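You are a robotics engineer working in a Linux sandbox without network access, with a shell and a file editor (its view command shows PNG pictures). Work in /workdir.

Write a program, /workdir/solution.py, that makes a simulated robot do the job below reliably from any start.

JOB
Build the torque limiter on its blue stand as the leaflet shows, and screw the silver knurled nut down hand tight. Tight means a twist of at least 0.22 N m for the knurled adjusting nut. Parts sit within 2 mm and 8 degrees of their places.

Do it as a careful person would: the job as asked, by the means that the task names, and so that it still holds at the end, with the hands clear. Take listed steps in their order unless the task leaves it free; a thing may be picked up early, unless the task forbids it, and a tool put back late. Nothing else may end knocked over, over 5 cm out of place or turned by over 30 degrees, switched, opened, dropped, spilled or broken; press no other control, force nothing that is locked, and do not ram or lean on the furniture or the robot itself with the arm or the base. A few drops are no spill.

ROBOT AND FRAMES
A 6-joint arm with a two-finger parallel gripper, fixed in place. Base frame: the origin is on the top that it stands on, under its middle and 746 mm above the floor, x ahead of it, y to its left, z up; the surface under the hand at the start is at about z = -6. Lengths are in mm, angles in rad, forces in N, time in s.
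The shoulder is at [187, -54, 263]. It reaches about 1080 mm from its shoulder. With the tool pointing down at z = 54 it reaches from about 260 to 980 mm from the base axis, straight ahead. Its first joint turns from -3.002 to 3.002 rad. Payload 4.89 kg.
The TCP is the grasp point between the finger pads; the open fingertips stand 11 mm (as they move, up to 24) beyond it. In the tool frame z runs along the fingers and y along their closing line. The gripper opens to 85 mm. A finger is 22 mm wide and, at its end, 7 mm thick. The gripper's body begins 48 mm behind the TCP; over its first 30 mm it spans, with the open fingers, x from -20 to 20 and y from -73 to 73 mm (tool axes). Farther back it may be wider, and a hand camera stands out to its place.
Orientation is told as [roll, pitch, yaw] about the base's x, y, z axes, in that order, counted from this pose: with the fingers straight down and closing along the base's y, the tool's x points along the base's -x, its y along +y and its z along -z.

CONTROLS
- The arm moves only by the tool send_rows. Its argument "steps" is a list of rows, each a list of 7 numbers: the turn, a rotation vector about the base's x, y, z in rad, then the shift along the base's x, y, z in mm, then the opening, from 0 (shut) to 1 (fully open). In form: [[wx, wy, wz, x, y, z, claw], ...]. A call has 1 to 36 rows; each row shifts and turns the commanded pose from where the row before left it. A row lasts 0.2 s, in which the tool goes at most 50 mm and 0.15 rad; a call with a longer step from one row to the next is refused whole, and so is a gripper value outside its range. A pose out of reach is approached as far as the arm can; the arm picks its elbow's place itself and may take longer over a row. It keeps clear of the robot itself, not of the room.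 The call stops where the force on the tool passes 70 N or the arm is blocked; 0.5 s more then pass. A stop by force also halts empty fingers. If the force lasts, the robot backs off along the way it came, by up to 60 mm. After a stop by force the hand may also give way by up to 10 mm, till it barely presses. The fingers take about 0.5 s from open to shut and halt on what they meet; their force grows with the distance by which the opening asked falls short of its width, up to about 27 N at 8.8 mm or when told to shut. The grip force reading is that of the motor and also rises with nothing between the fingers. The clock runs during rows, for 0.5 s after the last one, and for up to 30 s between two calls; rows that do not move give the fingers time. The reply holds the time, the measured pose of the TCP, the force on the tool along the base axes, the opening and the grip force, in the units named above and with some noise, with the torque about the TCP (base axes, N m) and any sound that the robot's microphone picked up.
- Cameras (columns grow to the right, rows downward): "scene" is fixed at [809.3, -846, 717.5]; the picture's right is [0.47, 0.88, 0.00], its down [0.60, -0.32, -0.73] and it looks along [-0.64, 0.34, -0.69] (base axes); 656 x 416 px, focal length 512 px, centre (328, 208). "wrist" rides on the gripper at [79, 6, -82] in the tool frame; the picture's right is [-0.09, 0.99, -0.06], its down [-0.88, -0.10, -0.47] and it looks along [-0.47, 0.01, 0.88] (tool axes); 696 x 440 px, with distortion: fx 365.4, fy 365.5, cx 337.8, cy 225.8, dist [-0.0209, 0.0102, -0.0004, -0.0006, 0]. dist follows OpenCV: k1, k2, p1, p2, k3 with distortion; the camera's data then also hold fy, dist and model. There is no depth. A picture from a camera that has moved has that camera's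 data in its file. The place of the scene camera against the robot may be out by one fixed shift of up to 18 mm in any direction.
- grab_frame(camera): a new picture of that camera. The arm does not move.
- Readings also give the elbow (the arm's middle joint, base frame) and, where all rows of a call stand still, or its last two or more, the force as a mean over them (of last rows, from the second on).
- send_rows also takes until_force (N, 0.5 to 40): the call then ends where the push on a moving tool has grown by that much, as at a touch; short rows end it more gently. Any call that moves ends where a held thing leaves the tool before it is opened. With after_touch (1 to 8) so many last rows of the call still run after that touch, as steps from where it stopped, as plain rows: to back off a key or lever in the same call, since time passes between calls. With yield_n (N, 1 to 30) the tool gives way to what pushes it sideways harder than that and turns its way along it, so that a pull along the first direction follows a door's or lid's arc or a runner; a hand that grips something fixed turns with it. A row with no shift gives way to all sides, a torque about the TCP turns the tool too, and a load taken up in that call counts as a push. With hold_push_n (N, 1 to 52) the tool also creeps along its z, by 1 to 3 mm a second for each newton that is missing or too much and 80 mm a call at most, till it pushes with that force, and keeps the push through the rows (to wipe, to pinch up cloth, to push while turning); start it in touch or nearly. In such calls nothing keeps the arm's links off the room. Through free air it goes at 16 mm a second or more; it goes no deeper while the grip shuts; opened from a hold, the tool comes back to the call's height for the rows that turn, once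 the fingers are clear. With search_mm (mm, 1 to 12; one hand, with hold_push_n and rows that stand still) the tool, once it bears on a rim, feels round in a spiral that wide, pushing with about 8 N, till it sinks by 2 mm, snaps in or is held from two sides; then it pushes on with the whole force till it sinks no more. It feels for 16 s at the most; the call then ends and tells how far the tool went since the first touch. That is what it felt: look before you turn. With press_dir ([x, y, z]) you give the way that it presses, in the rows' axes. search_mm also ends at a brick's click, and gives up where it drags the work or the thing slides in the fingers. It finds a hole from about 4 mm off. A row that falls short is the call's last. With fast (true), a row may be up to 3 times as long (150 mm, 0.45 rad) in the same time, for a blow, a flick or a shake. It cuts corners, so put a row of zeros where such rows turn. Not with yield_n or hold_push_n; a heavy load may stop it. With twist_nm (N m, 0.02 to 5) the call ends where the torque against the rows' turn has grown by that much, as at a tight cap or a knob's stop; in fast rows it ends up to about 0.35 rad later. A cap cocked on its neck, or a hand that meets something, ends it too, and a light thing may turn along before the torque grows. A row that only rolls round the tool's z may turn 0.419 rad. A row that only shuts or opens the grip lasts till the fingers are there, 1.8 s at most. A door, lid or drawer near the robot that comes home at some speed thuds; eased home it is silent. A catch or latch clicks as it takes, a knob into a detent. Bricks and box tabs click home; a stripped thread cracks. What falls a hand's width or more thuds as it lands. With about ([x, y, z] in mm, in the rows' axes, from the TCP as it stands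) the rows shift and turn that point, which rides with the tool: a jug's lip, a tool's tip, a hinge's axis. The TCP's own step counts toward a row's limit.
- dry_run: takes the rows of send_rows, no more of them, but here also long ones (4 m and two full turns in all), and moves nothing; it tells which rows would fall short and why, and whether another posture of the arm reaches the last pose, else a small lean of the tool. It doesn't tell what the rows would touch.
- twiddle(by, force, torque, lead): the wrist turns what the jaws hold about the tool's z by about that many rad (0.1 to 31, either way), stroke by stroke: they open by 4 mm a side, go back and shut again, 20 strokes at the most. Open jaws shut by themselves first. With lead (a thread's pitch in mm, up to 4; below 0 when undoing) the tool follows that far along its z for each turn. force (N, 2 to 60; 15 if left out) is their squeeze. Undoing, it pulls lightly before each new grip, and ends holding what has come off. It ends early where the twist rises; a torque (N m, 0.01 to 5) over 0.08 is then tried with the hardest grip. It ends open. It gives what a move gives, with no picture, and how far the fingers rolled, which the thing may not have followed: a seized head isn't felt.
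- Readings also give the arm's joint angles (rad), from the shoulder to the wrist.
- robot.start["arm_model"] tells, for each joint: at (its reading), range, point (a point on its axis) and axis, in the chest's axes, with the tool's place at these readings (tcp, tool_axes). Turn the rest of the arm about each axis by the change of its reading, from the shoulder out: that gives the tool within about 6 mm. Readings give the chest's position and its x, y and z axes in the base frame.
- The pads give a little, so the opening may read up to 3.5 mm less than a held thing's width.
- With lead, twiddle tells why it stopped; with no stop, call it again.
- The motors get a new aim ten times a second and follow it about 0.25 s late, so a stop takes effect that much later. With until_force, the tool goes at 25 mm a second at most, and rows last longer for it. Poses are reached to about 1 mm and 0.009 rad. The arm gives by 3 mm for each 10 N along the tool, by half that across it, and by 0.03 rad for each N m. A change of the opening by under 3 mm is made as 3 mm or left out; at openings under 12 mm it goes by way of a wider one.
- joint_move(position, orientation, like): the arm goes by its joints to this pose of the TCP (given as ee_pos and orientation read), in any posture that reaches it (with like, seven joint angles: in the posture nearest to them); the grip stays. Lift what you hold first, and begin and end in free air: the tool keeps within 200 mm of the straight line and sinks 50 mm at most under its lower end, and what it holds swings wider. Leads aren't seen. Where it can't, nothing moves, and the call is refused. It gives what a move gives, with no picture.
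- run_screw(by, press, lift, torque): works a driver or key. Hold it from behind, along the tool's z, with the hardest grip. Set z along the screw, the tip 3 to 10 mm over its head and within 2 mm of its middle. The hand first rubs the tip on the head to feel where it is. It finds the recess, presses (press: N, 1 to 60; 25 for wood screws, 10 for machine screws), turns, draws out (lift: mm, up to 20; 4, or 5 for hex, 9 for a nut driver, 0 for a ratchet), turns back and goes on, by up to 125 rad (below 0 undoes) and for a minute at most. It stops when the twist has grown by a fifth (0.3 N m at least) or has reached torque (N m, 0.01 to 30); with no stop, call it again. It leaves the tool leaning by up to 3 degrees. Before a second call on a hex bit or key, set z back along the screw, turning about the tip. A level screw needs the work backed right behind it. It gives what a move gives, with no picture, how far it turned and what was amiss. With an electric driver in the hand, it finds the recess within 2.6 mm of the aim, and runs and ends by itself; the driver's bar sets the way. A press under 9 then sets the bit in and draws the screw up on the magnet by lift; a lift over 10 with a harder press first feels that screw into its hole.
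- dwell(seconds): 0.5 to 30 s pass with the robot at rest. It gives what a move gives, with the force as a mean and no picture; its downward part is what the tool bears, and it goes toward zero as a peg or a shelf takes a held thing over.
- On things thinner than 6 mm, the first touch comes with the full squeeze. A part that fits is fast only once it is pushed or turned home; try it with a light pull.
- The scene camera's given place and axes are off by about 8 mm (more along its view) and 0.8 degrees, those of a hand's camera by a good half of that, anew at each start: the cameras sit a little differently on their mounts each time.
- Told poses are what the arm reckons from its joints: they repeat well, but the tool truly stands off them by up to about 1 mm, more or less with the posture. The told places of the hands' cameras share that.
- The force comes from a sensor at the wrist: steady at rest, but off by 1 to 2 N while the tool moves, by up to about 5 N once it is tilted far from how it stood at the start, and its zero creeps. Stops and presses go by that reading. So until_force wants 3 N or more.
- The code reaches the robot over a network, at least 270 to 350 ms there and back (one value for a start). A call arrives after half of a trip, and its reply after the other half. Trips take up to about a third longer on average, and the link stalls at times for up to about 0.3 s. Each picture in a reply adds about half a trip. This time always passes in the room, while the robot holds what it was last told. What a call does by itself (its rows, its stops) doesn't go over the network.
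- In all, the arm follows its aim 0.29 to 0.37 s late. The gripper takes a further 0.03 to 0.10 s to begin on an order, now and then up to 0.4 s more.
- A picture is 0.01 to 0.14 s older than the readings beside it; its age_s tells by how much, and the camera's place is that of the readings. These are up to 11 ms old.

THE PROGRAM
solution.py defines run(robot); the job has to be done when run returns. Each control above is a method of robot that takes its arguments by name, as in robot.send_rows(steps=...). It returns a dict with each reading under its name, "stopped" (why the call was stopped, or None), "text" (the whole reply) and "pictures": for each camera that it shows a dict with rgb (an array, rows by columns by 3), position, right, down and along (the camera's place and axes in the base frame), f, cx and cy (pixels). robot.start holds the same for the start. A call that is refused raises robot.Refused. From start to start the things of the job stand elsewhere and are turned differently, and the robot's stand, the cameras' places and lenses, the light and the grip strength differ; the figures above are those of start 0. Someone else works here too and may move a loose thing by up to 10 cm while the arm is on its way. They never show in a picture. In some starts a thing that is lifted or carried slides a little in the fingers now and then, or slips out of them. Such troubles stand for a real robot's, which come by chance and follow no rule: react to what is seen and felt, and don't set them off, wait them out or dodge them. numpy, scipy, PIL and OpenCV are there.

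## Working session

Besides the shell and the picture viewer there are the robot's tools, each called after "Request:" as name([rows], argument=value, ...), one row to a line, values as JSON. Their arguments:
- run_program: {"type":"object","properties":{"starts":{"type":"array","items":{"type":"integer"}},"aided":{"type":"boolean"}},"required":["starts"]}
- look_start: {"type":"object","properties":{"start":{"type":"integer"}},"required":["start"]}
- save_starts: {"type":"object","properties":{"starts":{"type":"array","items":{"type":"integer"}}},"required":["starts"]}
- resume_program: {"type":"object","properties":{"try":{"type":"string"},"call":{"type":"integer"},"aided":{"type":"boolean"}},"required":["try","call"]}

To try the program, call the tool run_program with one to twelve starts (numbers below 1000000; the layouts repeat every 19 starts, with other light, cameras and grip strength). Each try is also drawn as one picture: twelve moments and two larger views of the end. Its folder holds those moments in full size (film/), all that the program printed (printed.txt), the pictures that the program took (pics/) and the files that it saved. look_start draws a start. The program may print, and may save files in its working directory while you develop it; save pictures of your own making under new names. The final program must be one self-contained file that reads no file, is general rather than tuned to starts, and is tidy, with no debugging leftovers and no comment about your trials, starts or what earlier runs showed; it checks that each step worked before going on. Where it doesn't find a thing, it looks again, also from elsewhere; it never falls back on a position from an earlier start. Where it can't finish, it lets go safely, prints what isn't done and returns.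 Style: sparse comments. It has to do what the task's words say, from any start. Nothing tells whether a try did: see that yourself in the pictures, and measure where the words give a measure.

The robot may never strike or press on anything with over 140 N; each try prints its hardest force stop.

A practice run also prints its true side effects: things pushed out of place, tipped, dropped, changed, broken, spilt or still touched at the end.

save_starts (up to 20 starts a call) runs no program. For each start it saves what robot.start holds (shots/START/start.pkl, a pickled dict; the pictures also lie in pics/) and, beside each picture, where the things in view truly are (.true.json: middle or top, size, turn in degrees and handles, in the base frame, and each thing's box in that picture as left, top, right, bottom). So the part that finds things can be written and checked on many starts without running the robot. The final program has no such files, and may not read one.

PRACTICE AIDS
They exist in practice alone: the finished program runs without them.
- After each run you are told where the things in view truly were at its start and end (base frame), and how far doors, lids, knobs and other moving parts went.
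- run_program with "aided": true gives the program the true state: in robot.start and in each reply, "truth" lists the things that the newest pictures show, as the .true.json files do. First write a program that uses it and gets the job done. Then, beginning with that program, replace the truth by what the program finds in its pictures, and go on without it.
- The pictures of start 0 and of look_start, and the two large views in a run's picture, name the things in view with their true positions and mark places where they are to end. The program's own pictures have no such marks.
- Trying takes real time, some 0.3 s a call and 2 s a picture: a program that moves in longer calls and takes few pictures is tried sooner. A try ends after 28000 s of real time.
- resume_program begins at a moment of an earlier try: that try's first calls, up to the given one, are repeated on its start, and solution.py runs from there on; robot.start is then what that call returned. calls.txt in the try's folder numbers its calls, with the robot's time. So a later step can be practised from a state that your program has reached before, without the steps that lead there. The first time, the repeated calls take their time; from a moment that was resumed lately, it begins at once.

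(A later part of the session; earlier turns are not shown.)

View /workdir/dev/m.png

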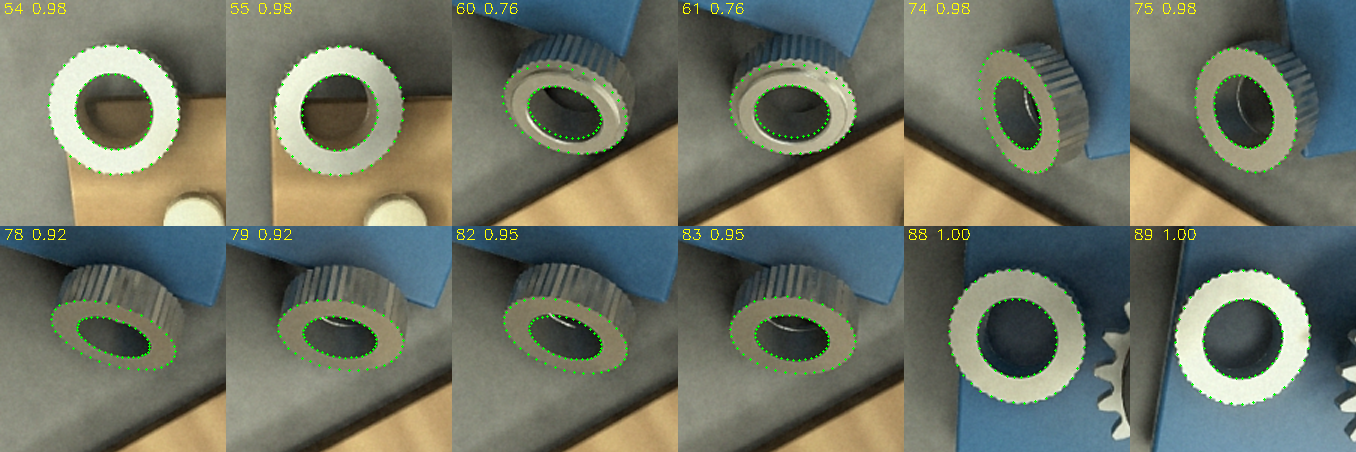

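```bash
cd /workdir && wc -l src/*.py && cat src/a_vision.py
```

```text
  577 src/a_vision.py
  175 src/b_hand.py
  387 src/c_job.py
 1139 total
"""Builds the torque limiter on its blue stand and screws the knurled nut down hand tight."""
from collections import namedtuple
from contextlib import suppress
from copy import copy
from itertools import product

import cv2
import numpy as np
from scipy.spatial.transform import Rotation

# Proportions of the kit in mm; its scale is measured on the stand. Rings: outer and inner radius, height, bevel.
RING_SIZES = {
    "lining": (21.9, 12.4, 4.0, 0.45),
    "bush": (15.4, 12.3, 5.8, 0.7),
    "sprocket": (29.85, 15.9, 6.0, 0.0),
    "plate": (21.9, 12.4, 6.0, 0.1),
    "nut": (20.9, 12.3, 16.0, 0.0),
}
TEETH, TOOTH_ROOT, PLATE_FLAT = 18, 24.2, 11.1
STAND_HALF, FLANGE_RADIUS = np.array([74.3, 54.3]), 21.8
BOARD_TOP, STAND_TOP, PEG_SEAT, FLANGE_TOP, SPROCKET_TOP, SHAFT_TOP = 12.0, 20.0, 24.0, 50.0, 60.0, 79.0

# The leaflet's order, with the height at which each part comes to rest.
STACK = (("lining", 50.0), ("bush", 54.0), ("sprocket", 54.0), ("lining", 60.0), ("plate", 64.0), ("nut", 70.0))
THREAD_PITCH = 1.5
# Twists asked for in turn, in N m: the later ones are for fingers that slip on the nut before the first is reached.
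NUT_TWISTS = (0.35, 0.35, 0.35, 0.35, 0.29, 0.25)

UP = np.array([0.0, 0.0, 1.0])


# ---------------------------------------------------------------- geometry

def rotation(vector):
    return cv2.Rodrigues(np.asarray(vector, float))[0]


def heading(angle):
    return np.stack([np.cos(angle), np.sin(angle), np.zeros_like(angle)], -1)


def wrap(angle, period=2 * np.pi):
    return (angle + period / 2) % period - period / 2


def unit(v):
    return v / np.maximum(np.linalg.norm(v, axis=-1, keepdims=True), 1e-9)


def flat_distance(a, b):
    return np.linalg.norm((a - b)[..., :2], axis=-1)


def lean_of(normal):
    """The rotation vector that takes the vertical to this direction."""
    return unit(np.cross(UP, normal)) * np.arccos(np.clip(normal[2], -1, 1))


def grid(half, step):
    g = np.arange(-round(half / step), round(half / step) + 1) * step
    x, y = np.meshgrid(g, g)
    return np.stack([x, y, 0 * x], -1).astype(float)


class Pose(namedtuple("Pose", "at axes")):
    """A place and three axes. A ring's place is the middle of its upper face."""

    @staticmethod
    def of(at, yaw=0.0, lean=(0, 0, 0)):
        return Pose(np.array(at, float), rotation(lean) @ rotation(yaw * UP))

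    @property
    def normal(self):
        return self.axes[:, 2]

    @property
    def lean(self):
        return lean_of(self.normal)

    @property
    def tilt(self):
        return np.linalg.norm(self.lean)

    @property
    def yaw(self):
        x = rotation(-self.lean) @ self.axes[:, 0]
        return np.arctan2(x[1], x[0])

    def moved(self, shift, turn=(0, 0, 0)):
        return Pose(self.at + shift, rotation(turn) @ self.axes)

    def then(self, other):
        return Pose(self.at + self.axes @ other.at, self.axes @ other.axes)

    def inverse(self):
        return Pose(-self.at @ self.axes, self.axes.T)

    def place(self, outline):
        points, tangents = outline
        return self.at + points @ self.axes.T, tangents @ self.axes.T


def turn_between(a, b):
    return Rotation.from_matrix(b.axes @ a.axes.T).as_rotvec()


def curve(radius, count):
    """Points and tangents of a closed curve whose radius is a number or a function of the angle."""
    def points(a):
        return heading(a) * (radius(a)[:, None] if callable(radius) else radius)
    angles = (np.arange(count) + 0.5) * 2 * np.pi / count
    return points(angles), unit(points(angles + 1e-3) - points(angles - 1e-3))


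def joined(*outlines):
    return tuple(np.vstack(part) for part in zip(*outlines))


class Ring(namedtuple("Ring", "name scale outer inner height bevel walls", defaults=[0])):
    """A part's shape. `walls` tells how many of its walls, from the outside, can't be told from its face."""

    @staticmethod
    def of(name, scale):
        return Ring(name, scale, *(scale * size for size in RING_SIZES[name]))

    @property
    def width(self):
        return 2 * self.outer

    @property
    def period(self):
        """The turn after which its teeth or flats repeat; None for a round part."""
        return {"sprocket": 2 * np.pi / TEETH, "plate": np.pi}.get(self.name)

    @property
    def sway(self):
        """How far it is twisted to and fro on its way along the shaft."""
        return {"plate": 0.04, "nut": 0.0}.get(self.name, 0.14)

    def looks(self):
        return [self._replace(walls=walls) for walls in range(3 if self.bevel else 1)]

    def drop(self, tilt):
        """How far its lowest point lies below the middle of its upper face."""
        return self.outer * np.sin(tilt) + self.height * np.cos(tilt)

    def rims(self, pose, view, count=72, plain=False):
        """The outer and inner edge as this view sees them, in the ring's own axes."""
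        def teeth(a):
            return np.interp(np.abs(wrap(a * TEETH)) / np.pi, [0.13, 0.66], [self.outer, TOOTH_ROOT * self.scale])

        def flats(a):
            return np.minimum(self.inner, PLATE_FLAT * self.scale / np.maximum(np.abs(np.sin(a)), 0.1))

        rims = [curve(teeth, 8 * TEETH) if self.name == "sprocket" and not plain else curve(self.outer, count),
                curve(flats if self.name == "plate" and not plain else self.inner, count)]
        eye = (view.at - pose.at) @ pose.axes
        for i, (points, tangents) in enumerate(rims):
            wall_shows = (-1) ** i * (np.cross(tangents, UP) * (eye - points)).sum(1) > 0
            points[:, 2] = np.where(wall_shows & (i < self.walls), self.bevel - self.height, -self.bevel)
        return rims


def stand_outline(pose, scale, view, flange=True):
    """The stand's silhouette as this view sees it. The stand's place is the middle of its foot."""
    eye = (view.at - pose.at) @ pose.axes / scale
    parts = []
    for out in heading(np.arange(4) * np.pi / 2):
        along = np.cross(UP, out)
        reach, length = np.abs(out[:2]) @ STAND_HALF, np.abs(along[:2]) @ STAND_HALF
        if eye @ out < reach:
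            points = out * reach + STAND_TOP * UP + np.outer(np.linspace(-0.93, 0.93, 24) * length, along)
            parts.append((points, np.tile(along, (len(points), 1))))
    if flange:
        points, tangents = curve(FLANGE_RADIUS, 96)
        clear = unit(points) @ unit(eye * [1, 1, 0]) > -0.7
        parts.append((points[clear] + FLANGE_TOP * UP, tangents[clear]))
    points, tangents = joined(*parts)
    return pose.place((points * scale, tangents))


# ---------------------------------------------------------------- pictures

def edge_field(image, blur):
    """Edge directions as doubled angles, with a length that saturates with the contrast."""
    soft = cv2.GaussianBlur(image, (0, 0), blur)
    gx, gy = (cv2.Sobel(soft, cv2.CV_32F, dx, 1 - dx) * (blur / 8) for dx in (1, 0))
    xx, yy, xy = (gx * gx).sum(2), (gy * gy).sum(2), (gx * gy).sum(2)
    return np.dstack([xx - yy, 2 * xy]) / (xx + yy + 30.0)[..., None]


def lookup(image, uv):
    flat = np.asarray(uv, np.float32).reshape(len(uv), -1, 2)
    return cv2.remap(image, flat, None, cv2.INTER_LINEAR).reshape(uv.shape[:-1] + image.shape[2:])


class View:
    """A picture with its camera. `fix` corrects the camera's pose in its own axes; `tint` is the bench's colour."""

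    def __init__(self, picture, fix=np.zeros(6), tint=None):
        self.image = cv2.GaussianBlur(np.asarray(picture["rgb"], np.float32), (0, 0), 0.7)
        self.field = edge_field(self.image, 1.5)
        u, _, vt = np.linalg.svd(np.array([picture["right"], picture["down"], picture["along"]], float).T)
        self.told = Pose(np.array(picture["position"], float), u @ vt)
        self.focal = np.array([picture["f"], picture.get("fy", picture["f"])])
        self.centre = np.array([picture["cx"], picture["cy"]])
        self.dist = np.array(picture.get("dist", np.zeros(5)), float)
        self.grey = self.bench_colour()
        if tint is not None:
            self.grey = tint * np.clip(self.grey[1] / tint[1], 0.95, 1.15)
        self.correct(fix)

    def bench_colour(self):
        pixels = self.image[::6, ::6].reshape(-1, 3) + 1
        level = pixels.mean(1)
        plain = (level > 55) & (level < 215) & (np.ptp(pixels, axis=1) < 0.33 * level)
        return np.median(pixels[plain] if plain.sum() > 50 else pixels, axis=0)

    def correct(self, fix):
        self.at, self.axes = self.told.then(Pose(fix[:3], rotation(fix[3:])))

    def project(self, points):
        q = (points - self.at) @ self.axes
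        depth = np.maximum(q[..., 2], 1e-3)
        x, y = np.clip(q[..., 0] / depth, -3, 3), np.clip(q[..., 1] / depth, -3, 3)
        k1, k2, p1, p2, k3 = self.dist
        r = np.minimum(x * x + y * y, 2.5)
        gain = 1 + r * (k1 + r * (k2 + r * k3))
        u = x * gain + 2 * p1 * x * y + p2 * (r + 2 * x * x)
        v = y * gain + 2 * p2 * x * y + p1 * (r + 2 * y * y)
        return np.stack([u, v], -1) * self.focal + self.centre

    def along_ray(self, point, z):
        """The point at height z that is seen in the same direction."""
        return point + (self.at - point) * (z - point[2]) / (self.at - point)[2]

    def shows(self, uv, margin=4):
        size = np.array(self.image.shape[1::-1])
        return ((uv > margin) & (uv < size - 1 - margin)).all(-1)

    def colours(self, points):
        """The colours at these points, relative to the bench's."""
        return (lookup(self.image, self.project(points)) + 4) / (self.grey + 4)

    def normals(self, points, tangents):
        along = unit(self.project(points + 0.1 * tangents) - self.project(points))
        return along[:, ::-1] * [1, -1]

    def agreement(self, outline, shifts):
        """How well the picture's edges follow the outline at each of the shifts, up to 1."""
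        nx, ny = self.normals(*outline).T
        field = lookup(self.field, self.project(outline[0] + shifts[:, None]))
        return (field[..., 0] * (nx * nx - ny * ny) + field[..., 1] * 2 * nx * ny).mean(1)

    def contrast(self, outline):
        uv, normal = self.project(outline[0]), self.normals(*outline)
        step = lookup(self.image, uv + normal) - lookup(self.image, uv - normal)
        return (np.sqrt(np.linalg.norm(step, axis=1)) * self.shows(uv)).mean()

    def edges(self, outline, reach):
        """The edge pixel next to each point of the outline, with its normal and a weight."""
        uv, normal = self.project(outline[0]), self.normals(*outline)
        steps = np.arange(-reach - 1, reach + 1.01, 0.5)
        lines = uv[:, None] + steps[:, None] * normal[:, None]
        side = (normal[:, ::-1] * [1, -1])[:, None]
        profile = sum(lookup(self.image, lines + k * side) for k in (-1, 0, 1)) / 3
        slope = np.linalg.norm(profile[:, 2:] - profile[:, :-2], axis=2)
        before, middle, after, steps = slope[:, :-2], slope[:, 1:-1], slope[:, 2:], steps[2:-2]
        merit = ((middle > before) & (middle >= after)) * middle / (middle + 10) * np.exp(-0.5 * (steps / reach) ** 2)
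        best = np.arange(len(uv)), merit.argmax(1)
        a, b, c = before[best], middle[best], after[best]
        weight = np.clip((b - 3) / 10, 0, 1) * (merit[best] > 0) * self.shows(uv, reach + 2)
        offset = steps[best[1]] + 0.25 * (a - c) / np.minimum(a - 2 * b + c, -1e-6)
        return uv + np.where(weight > 0, offset, 0)[:, None] * normal, normal, weight


def fit_edges(views, model, slack, reaches=(5, 3, 2), first=None):
    """Fits the parameters of model(x), one outline a view, to the edges. Also gives the share that fits."""
    slack = np.asarray(slack, float)
    x = np.zeros(len(slack))

    def misses(x):
        return np.concatenate([((view.project(outline[0]) - uv) * normal).sum(1)
                               for view, outline, (uv, normal, _) in zip(views, model(x * slack), found)])

    for reach in reaches:
        found = [view.edges(outline, reach) for view, outline in zip(views, first or model(x * slack))]
        strength = np.concatenate([weight for _, _, weight in found])
        first = None
        for _ in range(5):
            miss = misses(x)
            slopes = np.array([misses(x + 1e-3 * e) - miss for e in np.eye(len(x))]) / 1e-3
            spread = max(0.4, 1.5 * np.median(np.abs(miss)))
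            weight = strength / (1 + (miss / spread) ** 2)
            x = x - np.linalg.solve(slopes * weight @ slopes.T + np.eye(len(x)), slopes @ (weight * miss) + x)
    fits = (np.abs(misses(x)) < 1.0) & (strength > 0.1)
    shown = sum(view.shows(view.project(outline[0])).sum() for view, outline in zip(views, model(x * slack)))
    return x * slack, fits.sum() / max(shown, 0.5 * len(fits))


def peaks(score, floor, apart, most):
    """Row and column of the highest peaks of a map."""
    score = score.copy()
    for _ in range(most):
        _, value, _, (column, row) = cv2.minMaxLoc(score)
        if value < floor:
            return
        yield row, column
        cv2.circle(score, (column, row), apart, -1, -1)


# ---------------------------------------------------------------- finding the stand

def stand_candidates(view, bench):
    """(score, pose) of the blue patches that are shaped like the stand, the best first."""
    step = 4
    points, window = grid(1100, step) + bench * UP, grid(130, step)

    def blue(height):
        r, g, b = np.moveaxis(view.colours(points + height * UP), -1, 0)
        return ((b > 1.3 * r) & (b > 1.08 * g)).astype(np.float32)

    footprint = blue(STAND_TOP) * blue(4)
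    yaws = np.radians(np.arange(0, 180, 5))
    maps = []
    for yaw in yaws:
        outside = (np.abs(window @ rotation(yaw * UP))[..., :2] - STAND_HALF).max(-1)
        face, border = (outside < 0) & (outside > -24), (outside > 2) & (outside < 24)
        maps.append(cv2.filter2D(footprint, -1, face / face.sum() - border / border.sum()))
    radius = np.linalg.norm(window, axis=-1)
    hub, around = radius < 20, (radius > 24) & (radius < 36)
    hub_score = cv2.filter2D(blue(FLANGE_TOP - 4), -1, around / around.sum() - hub / hub.sum())
    score = np.sqrt(np.maximum(np.max(maps, 0), 0) * np.maximum(cv2.dilate(hub_score, np.ones((7, 7))), 0))
    which = np.argmax(maps, 0)
    return [(score[at], Pose.of(points[at], yaws[which[at]])) for at in peaks(score, 0.35, 25, 3)]


def fit_stand(view, pose, scale):
    """The stand's pose in one view, sought round a rough guess, and the share that fits."""
    shifts = grid(20, 1.0).reshape(-1, 3)
    ray = (view.at - pose.at - 30 * UP) * 0.025
    guesses = [pose.moved(k * ray, turn * UP) for k in range(-7, 8) for turn in (-0.03, 0, 0.03)]
    scores = np.array([view.agreement(stand_outline(g, scale, view), shifts) for g in guesses])
    i, j = np.unravel_index(scores.argmax(), scores.shape)
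    guess = guesses[i].moved(shifts[j])
    outline = guess.inverse().place(stand_outline(guess, scale, view))
    x, share = fit_edges([view], lambda x: [guess.moved(x[:3], x[3] * UP).place(outline)], [5, 5, 10, 0.1])
    return guess.moved(x[:3], x[3] * UP), share


def follow_stand(view, guess, scale):
    """The share that fits and the stand's pose on the bench, by the outline of its foot close to a guess."""
    outline = guess.inverse().place(stand_outline(guess, scale, view, flange=False))
    x, share = fit_edges([view], lambda x: [guess.moved(x * [1, 1, 0], x * UP).place(outline)], [3, 3, 0.05])
    return share, guess.moved(x * [1, 1, 0], x * UP)


def calibrate(views, poses, mount):
    """The hand camera's correction and the stand's pose and scale, from the stand's pose in several views."""
    outlines = [pose.inverse().place(stand_outline(pose, 1.0, view)) for view, pose in zip(views, poses)]

    def unpack(x):
        fix = np.r_[mount.axes.T @ [x[0], x[1], 0], x[2:5]]
        return fix, poses[0].moved(x[5:8], x[8] * UP), float(1 + x[9])

    def model(x):
        fix, stand, scale = unpack(x)
        for view in views:
            view.correct(fix)
        bevelled = [np.where(p[:, 2:] < FLANGE_TOP - 1, p * (1 + x[10]) + x[11] * UP, p) for p, _ in outlines]
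        return [stand.place((points * scale, outline[1])) for points, outline in zip(bevelled, outlines)]

    slack = [4, 4, 0.008, 0.008, 0.008, 20, 20, 30, 0.1, 0.1, 0.002, 0.2]
    x, share = fit_edges(views, model, slack, (2, 3, 2), [p.place(o) for p, o in zip(poses, outlines)])
    return (*unpack(x), share)


# ---------------------------------------------------------------- finding the rings

def face_colours(view, ring, pose, across):
    outer = TOOTH_ROOT * ring.scale if ring.name == "sprocket" else ring.outer
    return view.colours(pose.place(curve(ring.inner + across * (outer - ring.inner), 36))[0])


def is_paper(colours):
    return colours.min(-1) > 1.25


def woodiness(colours):
    r, g, b = np.moveaxis(colours, -1, 0)
    return np.clip((r / b - 1.25) / 0.25, 0, 1) * (r > 1.05 * g) * (g > b) * (g > 0.6)


def likeness(view, ring, pose, leeway=1.0):
    """How well the colour of the face suits this part, from 0 to 1. A print on paper gets 0."""
    if is_paper(view.colours(pose.place(curve(ring.outer + 10, 36))[0])).mean() > 0.5:
        return 0
    r, g, b = np.median(face_colours(view, ring, pose, 0.55), axis=0)
    if ring.name == "lining":
        return leeway * r > max(1.15 * g, 1.3 * b)
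    if ring.name == "bush":
        return (leeway * r > max(g, 1.2 * b)) * np.interp(r / b, [1.4, 1.8], [0.75, 1])
    if max(r / g, g / r) > 1.18 * leeway or max(r / b, b / r) > 1.4 * leeway ** 2:
        return 0
    return g < 0.9 * leeway if ring.name == "plate" else g * leeway > 0.7


def stands_out(view, ring, pose):
    """How much of the ring's face is of one colour that ends at its rims, up to 1."""
    def tone(colours):
        return np.log(np.maximum(colours, 0.02)) @ np.array([[3, 0, 0], [-3, 2, 1], [0, -2, 0]])

    face = np.median(tone(face_colours(view, ring, pose, 0.55)), axis=0)
    shares = []
    for (points, _), across, side in zip(ring.rims(pose, view, 36, True), (0.72, 0.35), (1, -1)):
        beyond = pose.at + (points + 3 * side * unit(points * [1, 1, 0])) @ pose.axes.T
        on, off = (np.linalg.norm(tone(colours) - face, axis=1)
                   for colours in (face_colours(view, ring, pose, across), view.colours(beyond)))
        shares.append(np.clip(2 * (off - on) / (off + on + 0.1), 0, 1).mean())
    return min(shares)


def ring_candidates(view, ring, bench):
    """Places where the view shows two ovals about one middle, of about this ring's size and colour."""
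    step = 1.25
    points = view.along_ray(view.at + view.axes[:, 2], bench + PEG_SEAT * ring.scale) + grid(400, step)
    field = edge_field(lookup(view.image, view.project(points)), 0.8)
    shapes = [(size, 1, 0) for size in (0.92, 0.97, 1.02)]
    shapes += [(0.98, squash, a) for squash in (0.6, 0.8, 1.15) for a in np.arange(6) * np.pi / 6]
    best = np.zeros(field.shape[:2], np.float32)
    for size, squash, angle in shapes:
        warp = rotation(angle * UP) @ np.diag([squash, 1, 1]) * size / step
        scores = []
        for radius in (ring.inner - 0.6,) if ring.name == "sprocket" else (ring.inner - 0.6, ring.outer):
            spots, tangents = (part @ warp.T for part in curve(radius, 64))
            tx, ty, _ = unit(tangents).T
            kernel = np.zeros((61, 61, 2), np.float32)
            column, row, _ = np.rint(spots + 30).astype(int).T
            np.add.at(kernel, (row, column), np.c_[ty * ty - tx * tx, -2 * tx * ty] / 64)
            scores.append(np.maximum(sum(cv2.filter2D(field[..., k], -1, kernel[..., k]) for k in (0, 1)), 0))
        best = np.maximum(best, np.sqrt(cv2.dilate(scores[0], np.ones((3, 3))) * scores[-1]))
    places = [points[at] for at in peaks(best, 0.33, 14, 40)]
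    return [place for place in places if likeness(view, ring, Pose.of(place), 1.1)][:7]


def best_yaw(views, ring, pose):
    """The pose, turned about its own axis so that the teeth or the flats match."""
    if not ring.period:
        return pose
    turned = [pose.moved(0, a * pose.normal) for a in np.arange(-ring.period / 2, ring.period / 2, 0.05)]
    return max(turned, key=lambda p: sum(view.contrast(p.place(joined(*ring.rims(p, view)))) for view in views))


Fit = namedtuple("Fit", "merit pose")


def ranked(fits):
    return sorted(fits, key=lambda fit: -fit.merit)


def refine_ring(views, ring, pose, slack):
    for reaches in ((3, 2), (2, 1.5)):
        start = best_yaw(views, ring, pose)
        outlines = [joined(*ring.rims(start, view)) for view in views]
        x, share = fit_edges(views, lambda x: list(map(start.moved(x[:3], x[3:]).place, outlines)), slack, reaches)
        pose = start.moved(x[:3], x[3:])
    clear = np.mean([stands_out(view, ring, pose) for view in views])
    weight = 0.2 if ring.name == "bush" else 0.5  # a narrow, glinting face tells little
    facing = np.mean([unit(view.at - pose.at) @ pose.normal for view in views])  # edge-on, it fits any straight line
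    return Fit(share ** (1 - weight) * clear ** weight * np.clip(facing / 0.35, 0, 1), pose)


def fit_ring(views, ring, guesses, shifts, slack, tries=2, known=False):
    """The best fit of a ring near one of the guesses, with any of the shifts. Its merit goes up to 1."""
    fits = []
    for look in ring.looks():
        rough = []
        for guess in guesses:
            rims = [look.rims(guess, view, 28, True)[ring.name == "sprocket":] for view in views]
            score = sum(view.agreement(guess.place(joined(*rim)), shifts) for view, rim in zip(views, rims))
            rough.append(Fit(score.max(), guess.moved(shifts[score.argmax()])))
        fits += [refine_ring(views, look, pose, slack) for _, pose in ranked(rough)[:tries]]
    return ranked(Fit(merit * (known or max(likeness(view, ring, pose) for view in views)), pose)
                  for merit, pose in fits)[0]


def over_stand(points, stand, scale, margin):
    return (np.abs((points - stand.at) @ stand.axes)[..., :2] < STAND_HALF * scale + margin).all(-1)


def resting(view, ring, stand, near, level, lean=(0, 0, 0)):
    """The pose of a ring that rests on this level and is seen in the direction of `near`."""
    z = stand.at[2] + level * ring.scale + ring.drop(np.linalg.norm(lean))
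    return Pose.of(view.along_ray(near, z), 0, lean)


def fit_flat_ring(views, ring, stand, near):
    on_stand = over_stand(resting(views[0], ring, stand, near, STAND_TOP).at, stand, ring.scale, 5)
    levels = (0, STAND_TOP) if on_stand else (0, BOARD_TOP, PEG_SEAT)
    guesses = [resting(views[0], ring, stand, near, level) for level in levels]
    return fit_ring(views, ring, guesses, grid(4, 0.8).reshape(-1, 3), [3, 3, 0, 0, 0, 0.1], 3)


def fit_leaning_ring(views, ring, stand, near):
    leans = [lean for lean in grid(1.6, 0.2).reshape(-1, 3)
             if np.linalg.norm(lean) < 1.65 and rotation(lean)[:, 2] @ unit(views[0].at - near) > 0.25]
    guesses = [resting(views[0], ring, stand, near, level, lean)
               for lean in leans for level in range(0, 32 if np.linalg.norm(lean) < 0.3 else 22, 4)]
    merit, pose = fit_ring(views, ring, guesses, grid(4, 0.8).reshape(-1, 3), [3, 3, 1, 0.1, 0.1, 0.1])
    return Fit(merit * (-6 < pose.at[2] - ring.drop(pose.tilt) - stand.at[2] < 36), pose)


def fit_lying_ring(views, ring, stand, near):
    flat = fit_flat_ring(views, ring, stand, near)
    leaning = fit_leaning_ring(views, ring, stand, near) if flat.merit < 0.88 else flat
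    return leaning if leaning.merit > flat.merit + 0.12 else flat


def ring_guesses(views, ring, stand):
    """Rough fits of a ring in two far views, the likeliest first."""
    leads = [(order, near) for order in (views, views[::-1]) for near in ring_candidates(order[0], ring, stand.at[2])]
    given = []
    for fitter, floor in ((fit_flat_ring, 0.45), (fit_leaning_ring, 0.62)):
        for fit in ranked(fitter(order, ring, stand, near) for order, near in leads):
            if fit.merit > floor and all(flat_distance(fit.pose.at, other) > 15 for other in given):
                given.append(fit.pose.at)
                yield fit


def fit_held_ring(views, ring, expected):
    """Fits a ring that may have slid or tipped between the fingers. Views and poses are in the hand's axes."""
    shifts = grid(11, 0.8).reshape(-1, 3)
    shifts, slack = shifts[np.abs(shifts[:, 1]) < 1], [2, 0.5, 2, 0.01, 0.1, 0.1]
    guesses = [expected.moved(dz * UP, (0, pitch, 0)) for dz in range(-9, 10, 3) for pitch in np.linspace(-0.8, 0.8, 17)]
    still, slid = (fit_ring(views, ring, poses, shifts, slack, 5, known=True) for poses in ([expected], guesses))
    return slid if slid.merit > still.merit + 0.05 else still


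# ---------------------------------------------------------------- what is in the way

def obstacles(views, middle, stand, scale):
    """Points around `middle`, and how surely something stands there that is higher than it."""
    points = middle + grid(70, 1.0)
    matches = []
    for rise in np.arange(4, 34, 2.5):
        a, b = (edge_field(lookup(view.image, view.project(points + rise * UP)) / 2, 1.0) for view in views)
        matches.append((a * b).sum(-1))
    taken = np.clip(np.max(matches, 0) - 0.15, 0, 0.4) / 0.4
    level = (middle - stand.at)[2] / scale
    if level < BOARD_TOP - 2:
        taken += np.min([woodiness(view.colours(points + (BOARD_TOP - level) * scale * UP)) for view in views], 0)
    taken += 2 * (flat_distance(points, stand.at) < 30 * scale)
    return points.reshape(-1, 3), taken.ravel()


def nearest_leaflet(views, point):
    """The nearest point of the bench, if any, that wide white paper covers in the first view that shows it."""
    points = point + grid(300, 4)
    covered, shown = np.zeros((2, *points.shape[:2]), bool)
    for view in views:
        white = is_paper(view.colours(points)).astype(np.uint8)
        for cleaning in (cv2.MORPH_CLOSE, cv2.MORPH_OPEN):
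            white = cv2.morphologyEx(white, cleaning, np.ones((3, 3)))
        _, labels, stats, _ = cv2.connectedComponentsWithStats(white)
        covered |= (labels > 0) & (stats[labels, cv2.CC_STAT_AREA] > 300) & ~shown
        shown |= view.shows(view.project(points), 30)
    paper = points[covered]
    return paper[np.linalg.norm(paper - point, axis=1).argmin()] if len(paper) else None


def board_candidates(view, stand):
    """The middles of wide wooden patches near the stand."""
    points = stand.at + grid(700, 5) + BOARD_TOP * UP
    wood = woodiness(view.colours(points))
    score = cv2.GaussianBlur(wood, (0, 0), 14) - cv2.GaussianBlur(wood, (0, 0), 40)
    score *= np.clip(2 - np.linalg.norm(points - stand.at, axis=-1) / 260, 0, 1)
    return [points[at] for at in peaks(score, 0.1, 40, 3)]
```

```bash
cd /workdir && cat src/b_hand.py
```

```text
# ---------------------------------------------------------------- the hand

class Setback(Exception):
    """A step went wrong and may be tried again."""


class Trouble(Exception):
    """A step can't be done."""


def tip_length(opening):
    """How far the fingertips stand beyond the TCP."""
    return np.interp(opening, [0, 15, 31, 44.5, 52.3, 60.5, 70.6, 85], [24, 24.2, 23.5, 21.9, 20.6, 18.9, 16.3, 11])


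def bearing(point):
    """The hand's yaw that keeps its camera on the robot's side of this point."""
    return np.arctan2(point[1], point[0] - 60)


def reachable(pose):
    """The pose, drawn in or out as far as the arm's reach demands."""
    x, y, z = pose.at + 242 * pose.normal - [60, 0, 263]
    radius, longest = np.hypot(x, y), np.hypot(np.sqrt(812 ** 2 - z * z) + 100, 127)
    return pose.moved((np.clip(radius, 235, longest) - radius) * unit(np.array([x, y, 0])))


def raised(pose, height):
    return reachable(pose.moved(max(height - pose.at[2], 0) * UP))


class Hand:
    """The gripper. In its pose z points away from the fingers, they close along y, the camera is at -x."""

    def __init__(self, robot):
        self.robot = robot
        self.reading = robot.start
        self.aim = self.pose
        self.opening = 85.0
        self.fix, self.tint = np.zeros(6), None
        self.mount = self.pose.inverse().then(self.look().told)

    @property
    def pose(self):
        axes = Rotation.from_euler("xyz", self.reading["orientation"]).as_matrix()
        return Pose(np.array(self.reading["ee_pos"], float), axes)

    @property
    def tips(self):
        return self.pose.at - tip_length(self.reading["opening"]) * self.pose.normal

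    def look(self, camera="wrist"):
        picture = self.robot.grab_frame(camera=camera)["pictures"][camera]
        return View(picture, self.fix, self.tint) if camera == "wrist" else View(picture)

    def own_view(self, view):
        """The same picture with its camera in the hand's axes."""
        own = copy(view)
        own.told = self.mount
        own.correct(self.fix)
        return own

    def send(self, steps, **limits):
        rows = [[*map(float, step), float(np.clip(self.opening / 85, 0, 1))] for step in steps]
        for i in range(0, len(rows), 36):
            self.reading = self.robot.send_rows(steps=rows[i:i + 36], **limits)
            if self.reading["stopped"]:
                break
        stopped = self.reading["stopped"]
        if stopped and (not limits or "left the tool" in stopped):
            self.aim = self.pose
            raise Setback(stopped)
        return stopped

    def follow(self, path, rest=0, **limits):
        """Runs through the poses, one a row. Tells whether a limit stopped it."""
        path = [self.aim, *path]
        steps = [np.r_[turn_between(a, b), b.at - a.at] for a, b in zip(path, path[1:])]
        stopped = self.send(steps + [np.zeros(6)] * rest, **limits)
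        pose, self.aim = self.pose, path[-1]
        if stopped:
            way = unit(path[-1].at - path[0].at)
            nearest = min(path, key=lambda p: np.linalg.norm(np.r_[p.at - pose.at, 50 * turn_between(p, pose)]))
            self.aim = nearest.moved((pose.at - nearest.at) @ way * way)
        miss, twist = pose.at - self.aim.at, turn_between(self.aim, pose)
        if np.linalg.norm(miss) > 4 or np.linalg.norm(twist) > 0.04:
            self.aim = pose
        elif not limits:
            self.aim = self.aim.moved(0.3 * miss, 0.3 * twist)
        return bool(stopped)

    def move(self, goal, step=35.0, rest=0, **limits):
        """Goes straight to a pose, at step mm a row, without winding up the wrist."""
        start = self.aim
        yaw, end_yaw = (bearing(p.at) + wrap(p.yaw - bearing(p.at)) for p in (start, goal))
        shift, turn, tilt = goal.at - start.at, end_yaw - yaw, goal.lean - start.lean
        count = int(max(np.linalg.norm(shift) / step, (abs(turn) + np.linalg.norm(tilt)) / 0.14)) + 1
        shares = np.arange(1, count + 1) / count
        return self.follow([Pose.of(start.at + k * shift, yaw + k * turn, start.lean + k * tilt) for k in shares],
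                           rest, **limits)

    def travel(self, goal, height):
        """Goes to a pose by way of this height at least, in an arc round the robot."""
        start, end = raised(self.aim, height), raised(goal, height)
        if start.at[2] > self.aim.at[2] + 2:
            self.move(start)
        if abs(bearing(end.at) - bearing(start.at)) > 1.2:
            angle = (bearing(start.at) + bearing(end.at)) / 2
            self.move(Pose.of(500 * heading(angle) + end.at[2] * UP, angle))
        if end.at[2] > goal.at[2] + 2:
            self.move(end)
        self.move(reachable(goal), rest=1)

    def unfold(self, toward):
        """Takes the posture with the longest reach, if need be, high up on the way to a free place."""
        joints, yaw = self.reading["joint angles"], float(bearing(toward))
        if joints[5] < 0 or abs(wrap(joints[0] - bearing(self.pose.at))) > 1:
            place = 470 * heading(yaw) + [60, 0, 420]
            self.travel(Pose.of(place, self.aim.yaw), place[2])
            self.reading = self.robot.joint_move(position=place.tolist(), orientation=[0.0, 0.0, yaw],
                                                 like=[yaw - 0.27, 0.0, 0.0, 1.65, 1.65, 1.57, -0.27])
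            self.aim = self.pose

    def venture(self, goal, height):
        """Feels its way to a pose that may not be free, by way of this height. Tells whether it got there."""
        way = [raised(self.aim, height), raised(goal, height), reachable(goal)]
        self.move(way[0])
        for before, pose in zip(way, way[1:]):
            if self.move(pose, until_force=10):
                self.move(before)
                return False
        return True

    def settle(self, goal):
        """Takes out the small sideways error that a move leaves."""
        for _ in range(4):
            miss = (goal.at - self.pose.at) * [1, 1, 0]
            if np.linalg.norm(miss) < 0.4:
                return
            self.move(self.aim.moved(0.7 * miss), until_force=20)
        if flat_distance(goal.at, self.pose.at) > 3:
            raise Setback("the hand didn't get to its place")

    def approach(self, goal):
        """Goes to a pose along the fingers, feeling its way. Tells how far short of it something stopped them."""
        near = goal.moved(min((self.aim.at - goal.at) @ goal.normal, 22) * goal.normal)
        if not self.move(near, 5, until_force=8):
            self.settle(near)
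            self.move(self.aim.moved((goal.at - self.pose.at) @ goal.normal * goal.normal), 2, until_force=5)
        return (self.pose.at - goal.at) @ goal.normal

    def wriggle(self, axis, rise, step, sway, **limits):
        """Goes up or down while twisting to and fro about an upright axis, so that a close fit doesn't jam."""
        count = 4 * int(abs(rise) / step / 4 + 1)
        offset = Pose(self.aim.at - axis, self.aim.axes)
        return self.follow([Pose.of(axis + rise * k / count * UP, sway * np.sin(k * np.pi / 4)).then(offset)
                            for k in range(1, count + 1)], **limits)

    def feel(self, lowest):
        """The height of what lies under the fingertips, read while they press on it; `lowest` if there is nothing."""
        if self.move(self.aim.moved((lowest - self.tips[2]) * UP), 0.9, until_force=5):
            self.move(self.aim.moved(-2.5 * UP), 1.0, rest=2, until_force=30)
        return self.tips[2]

    def grip(self, opening):
        self.opening = min(opening, 85)
        self.send([np.zeros(6)] * 3)
        return self.reading["opening"]

    def twiddle(self, **arguments):
        self.reading = self.robot.twiddle(**arguments)
        self.aim, self.opening = self.pose, self.reading["opening"]
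        return self.reading["stopped"] or ""
```

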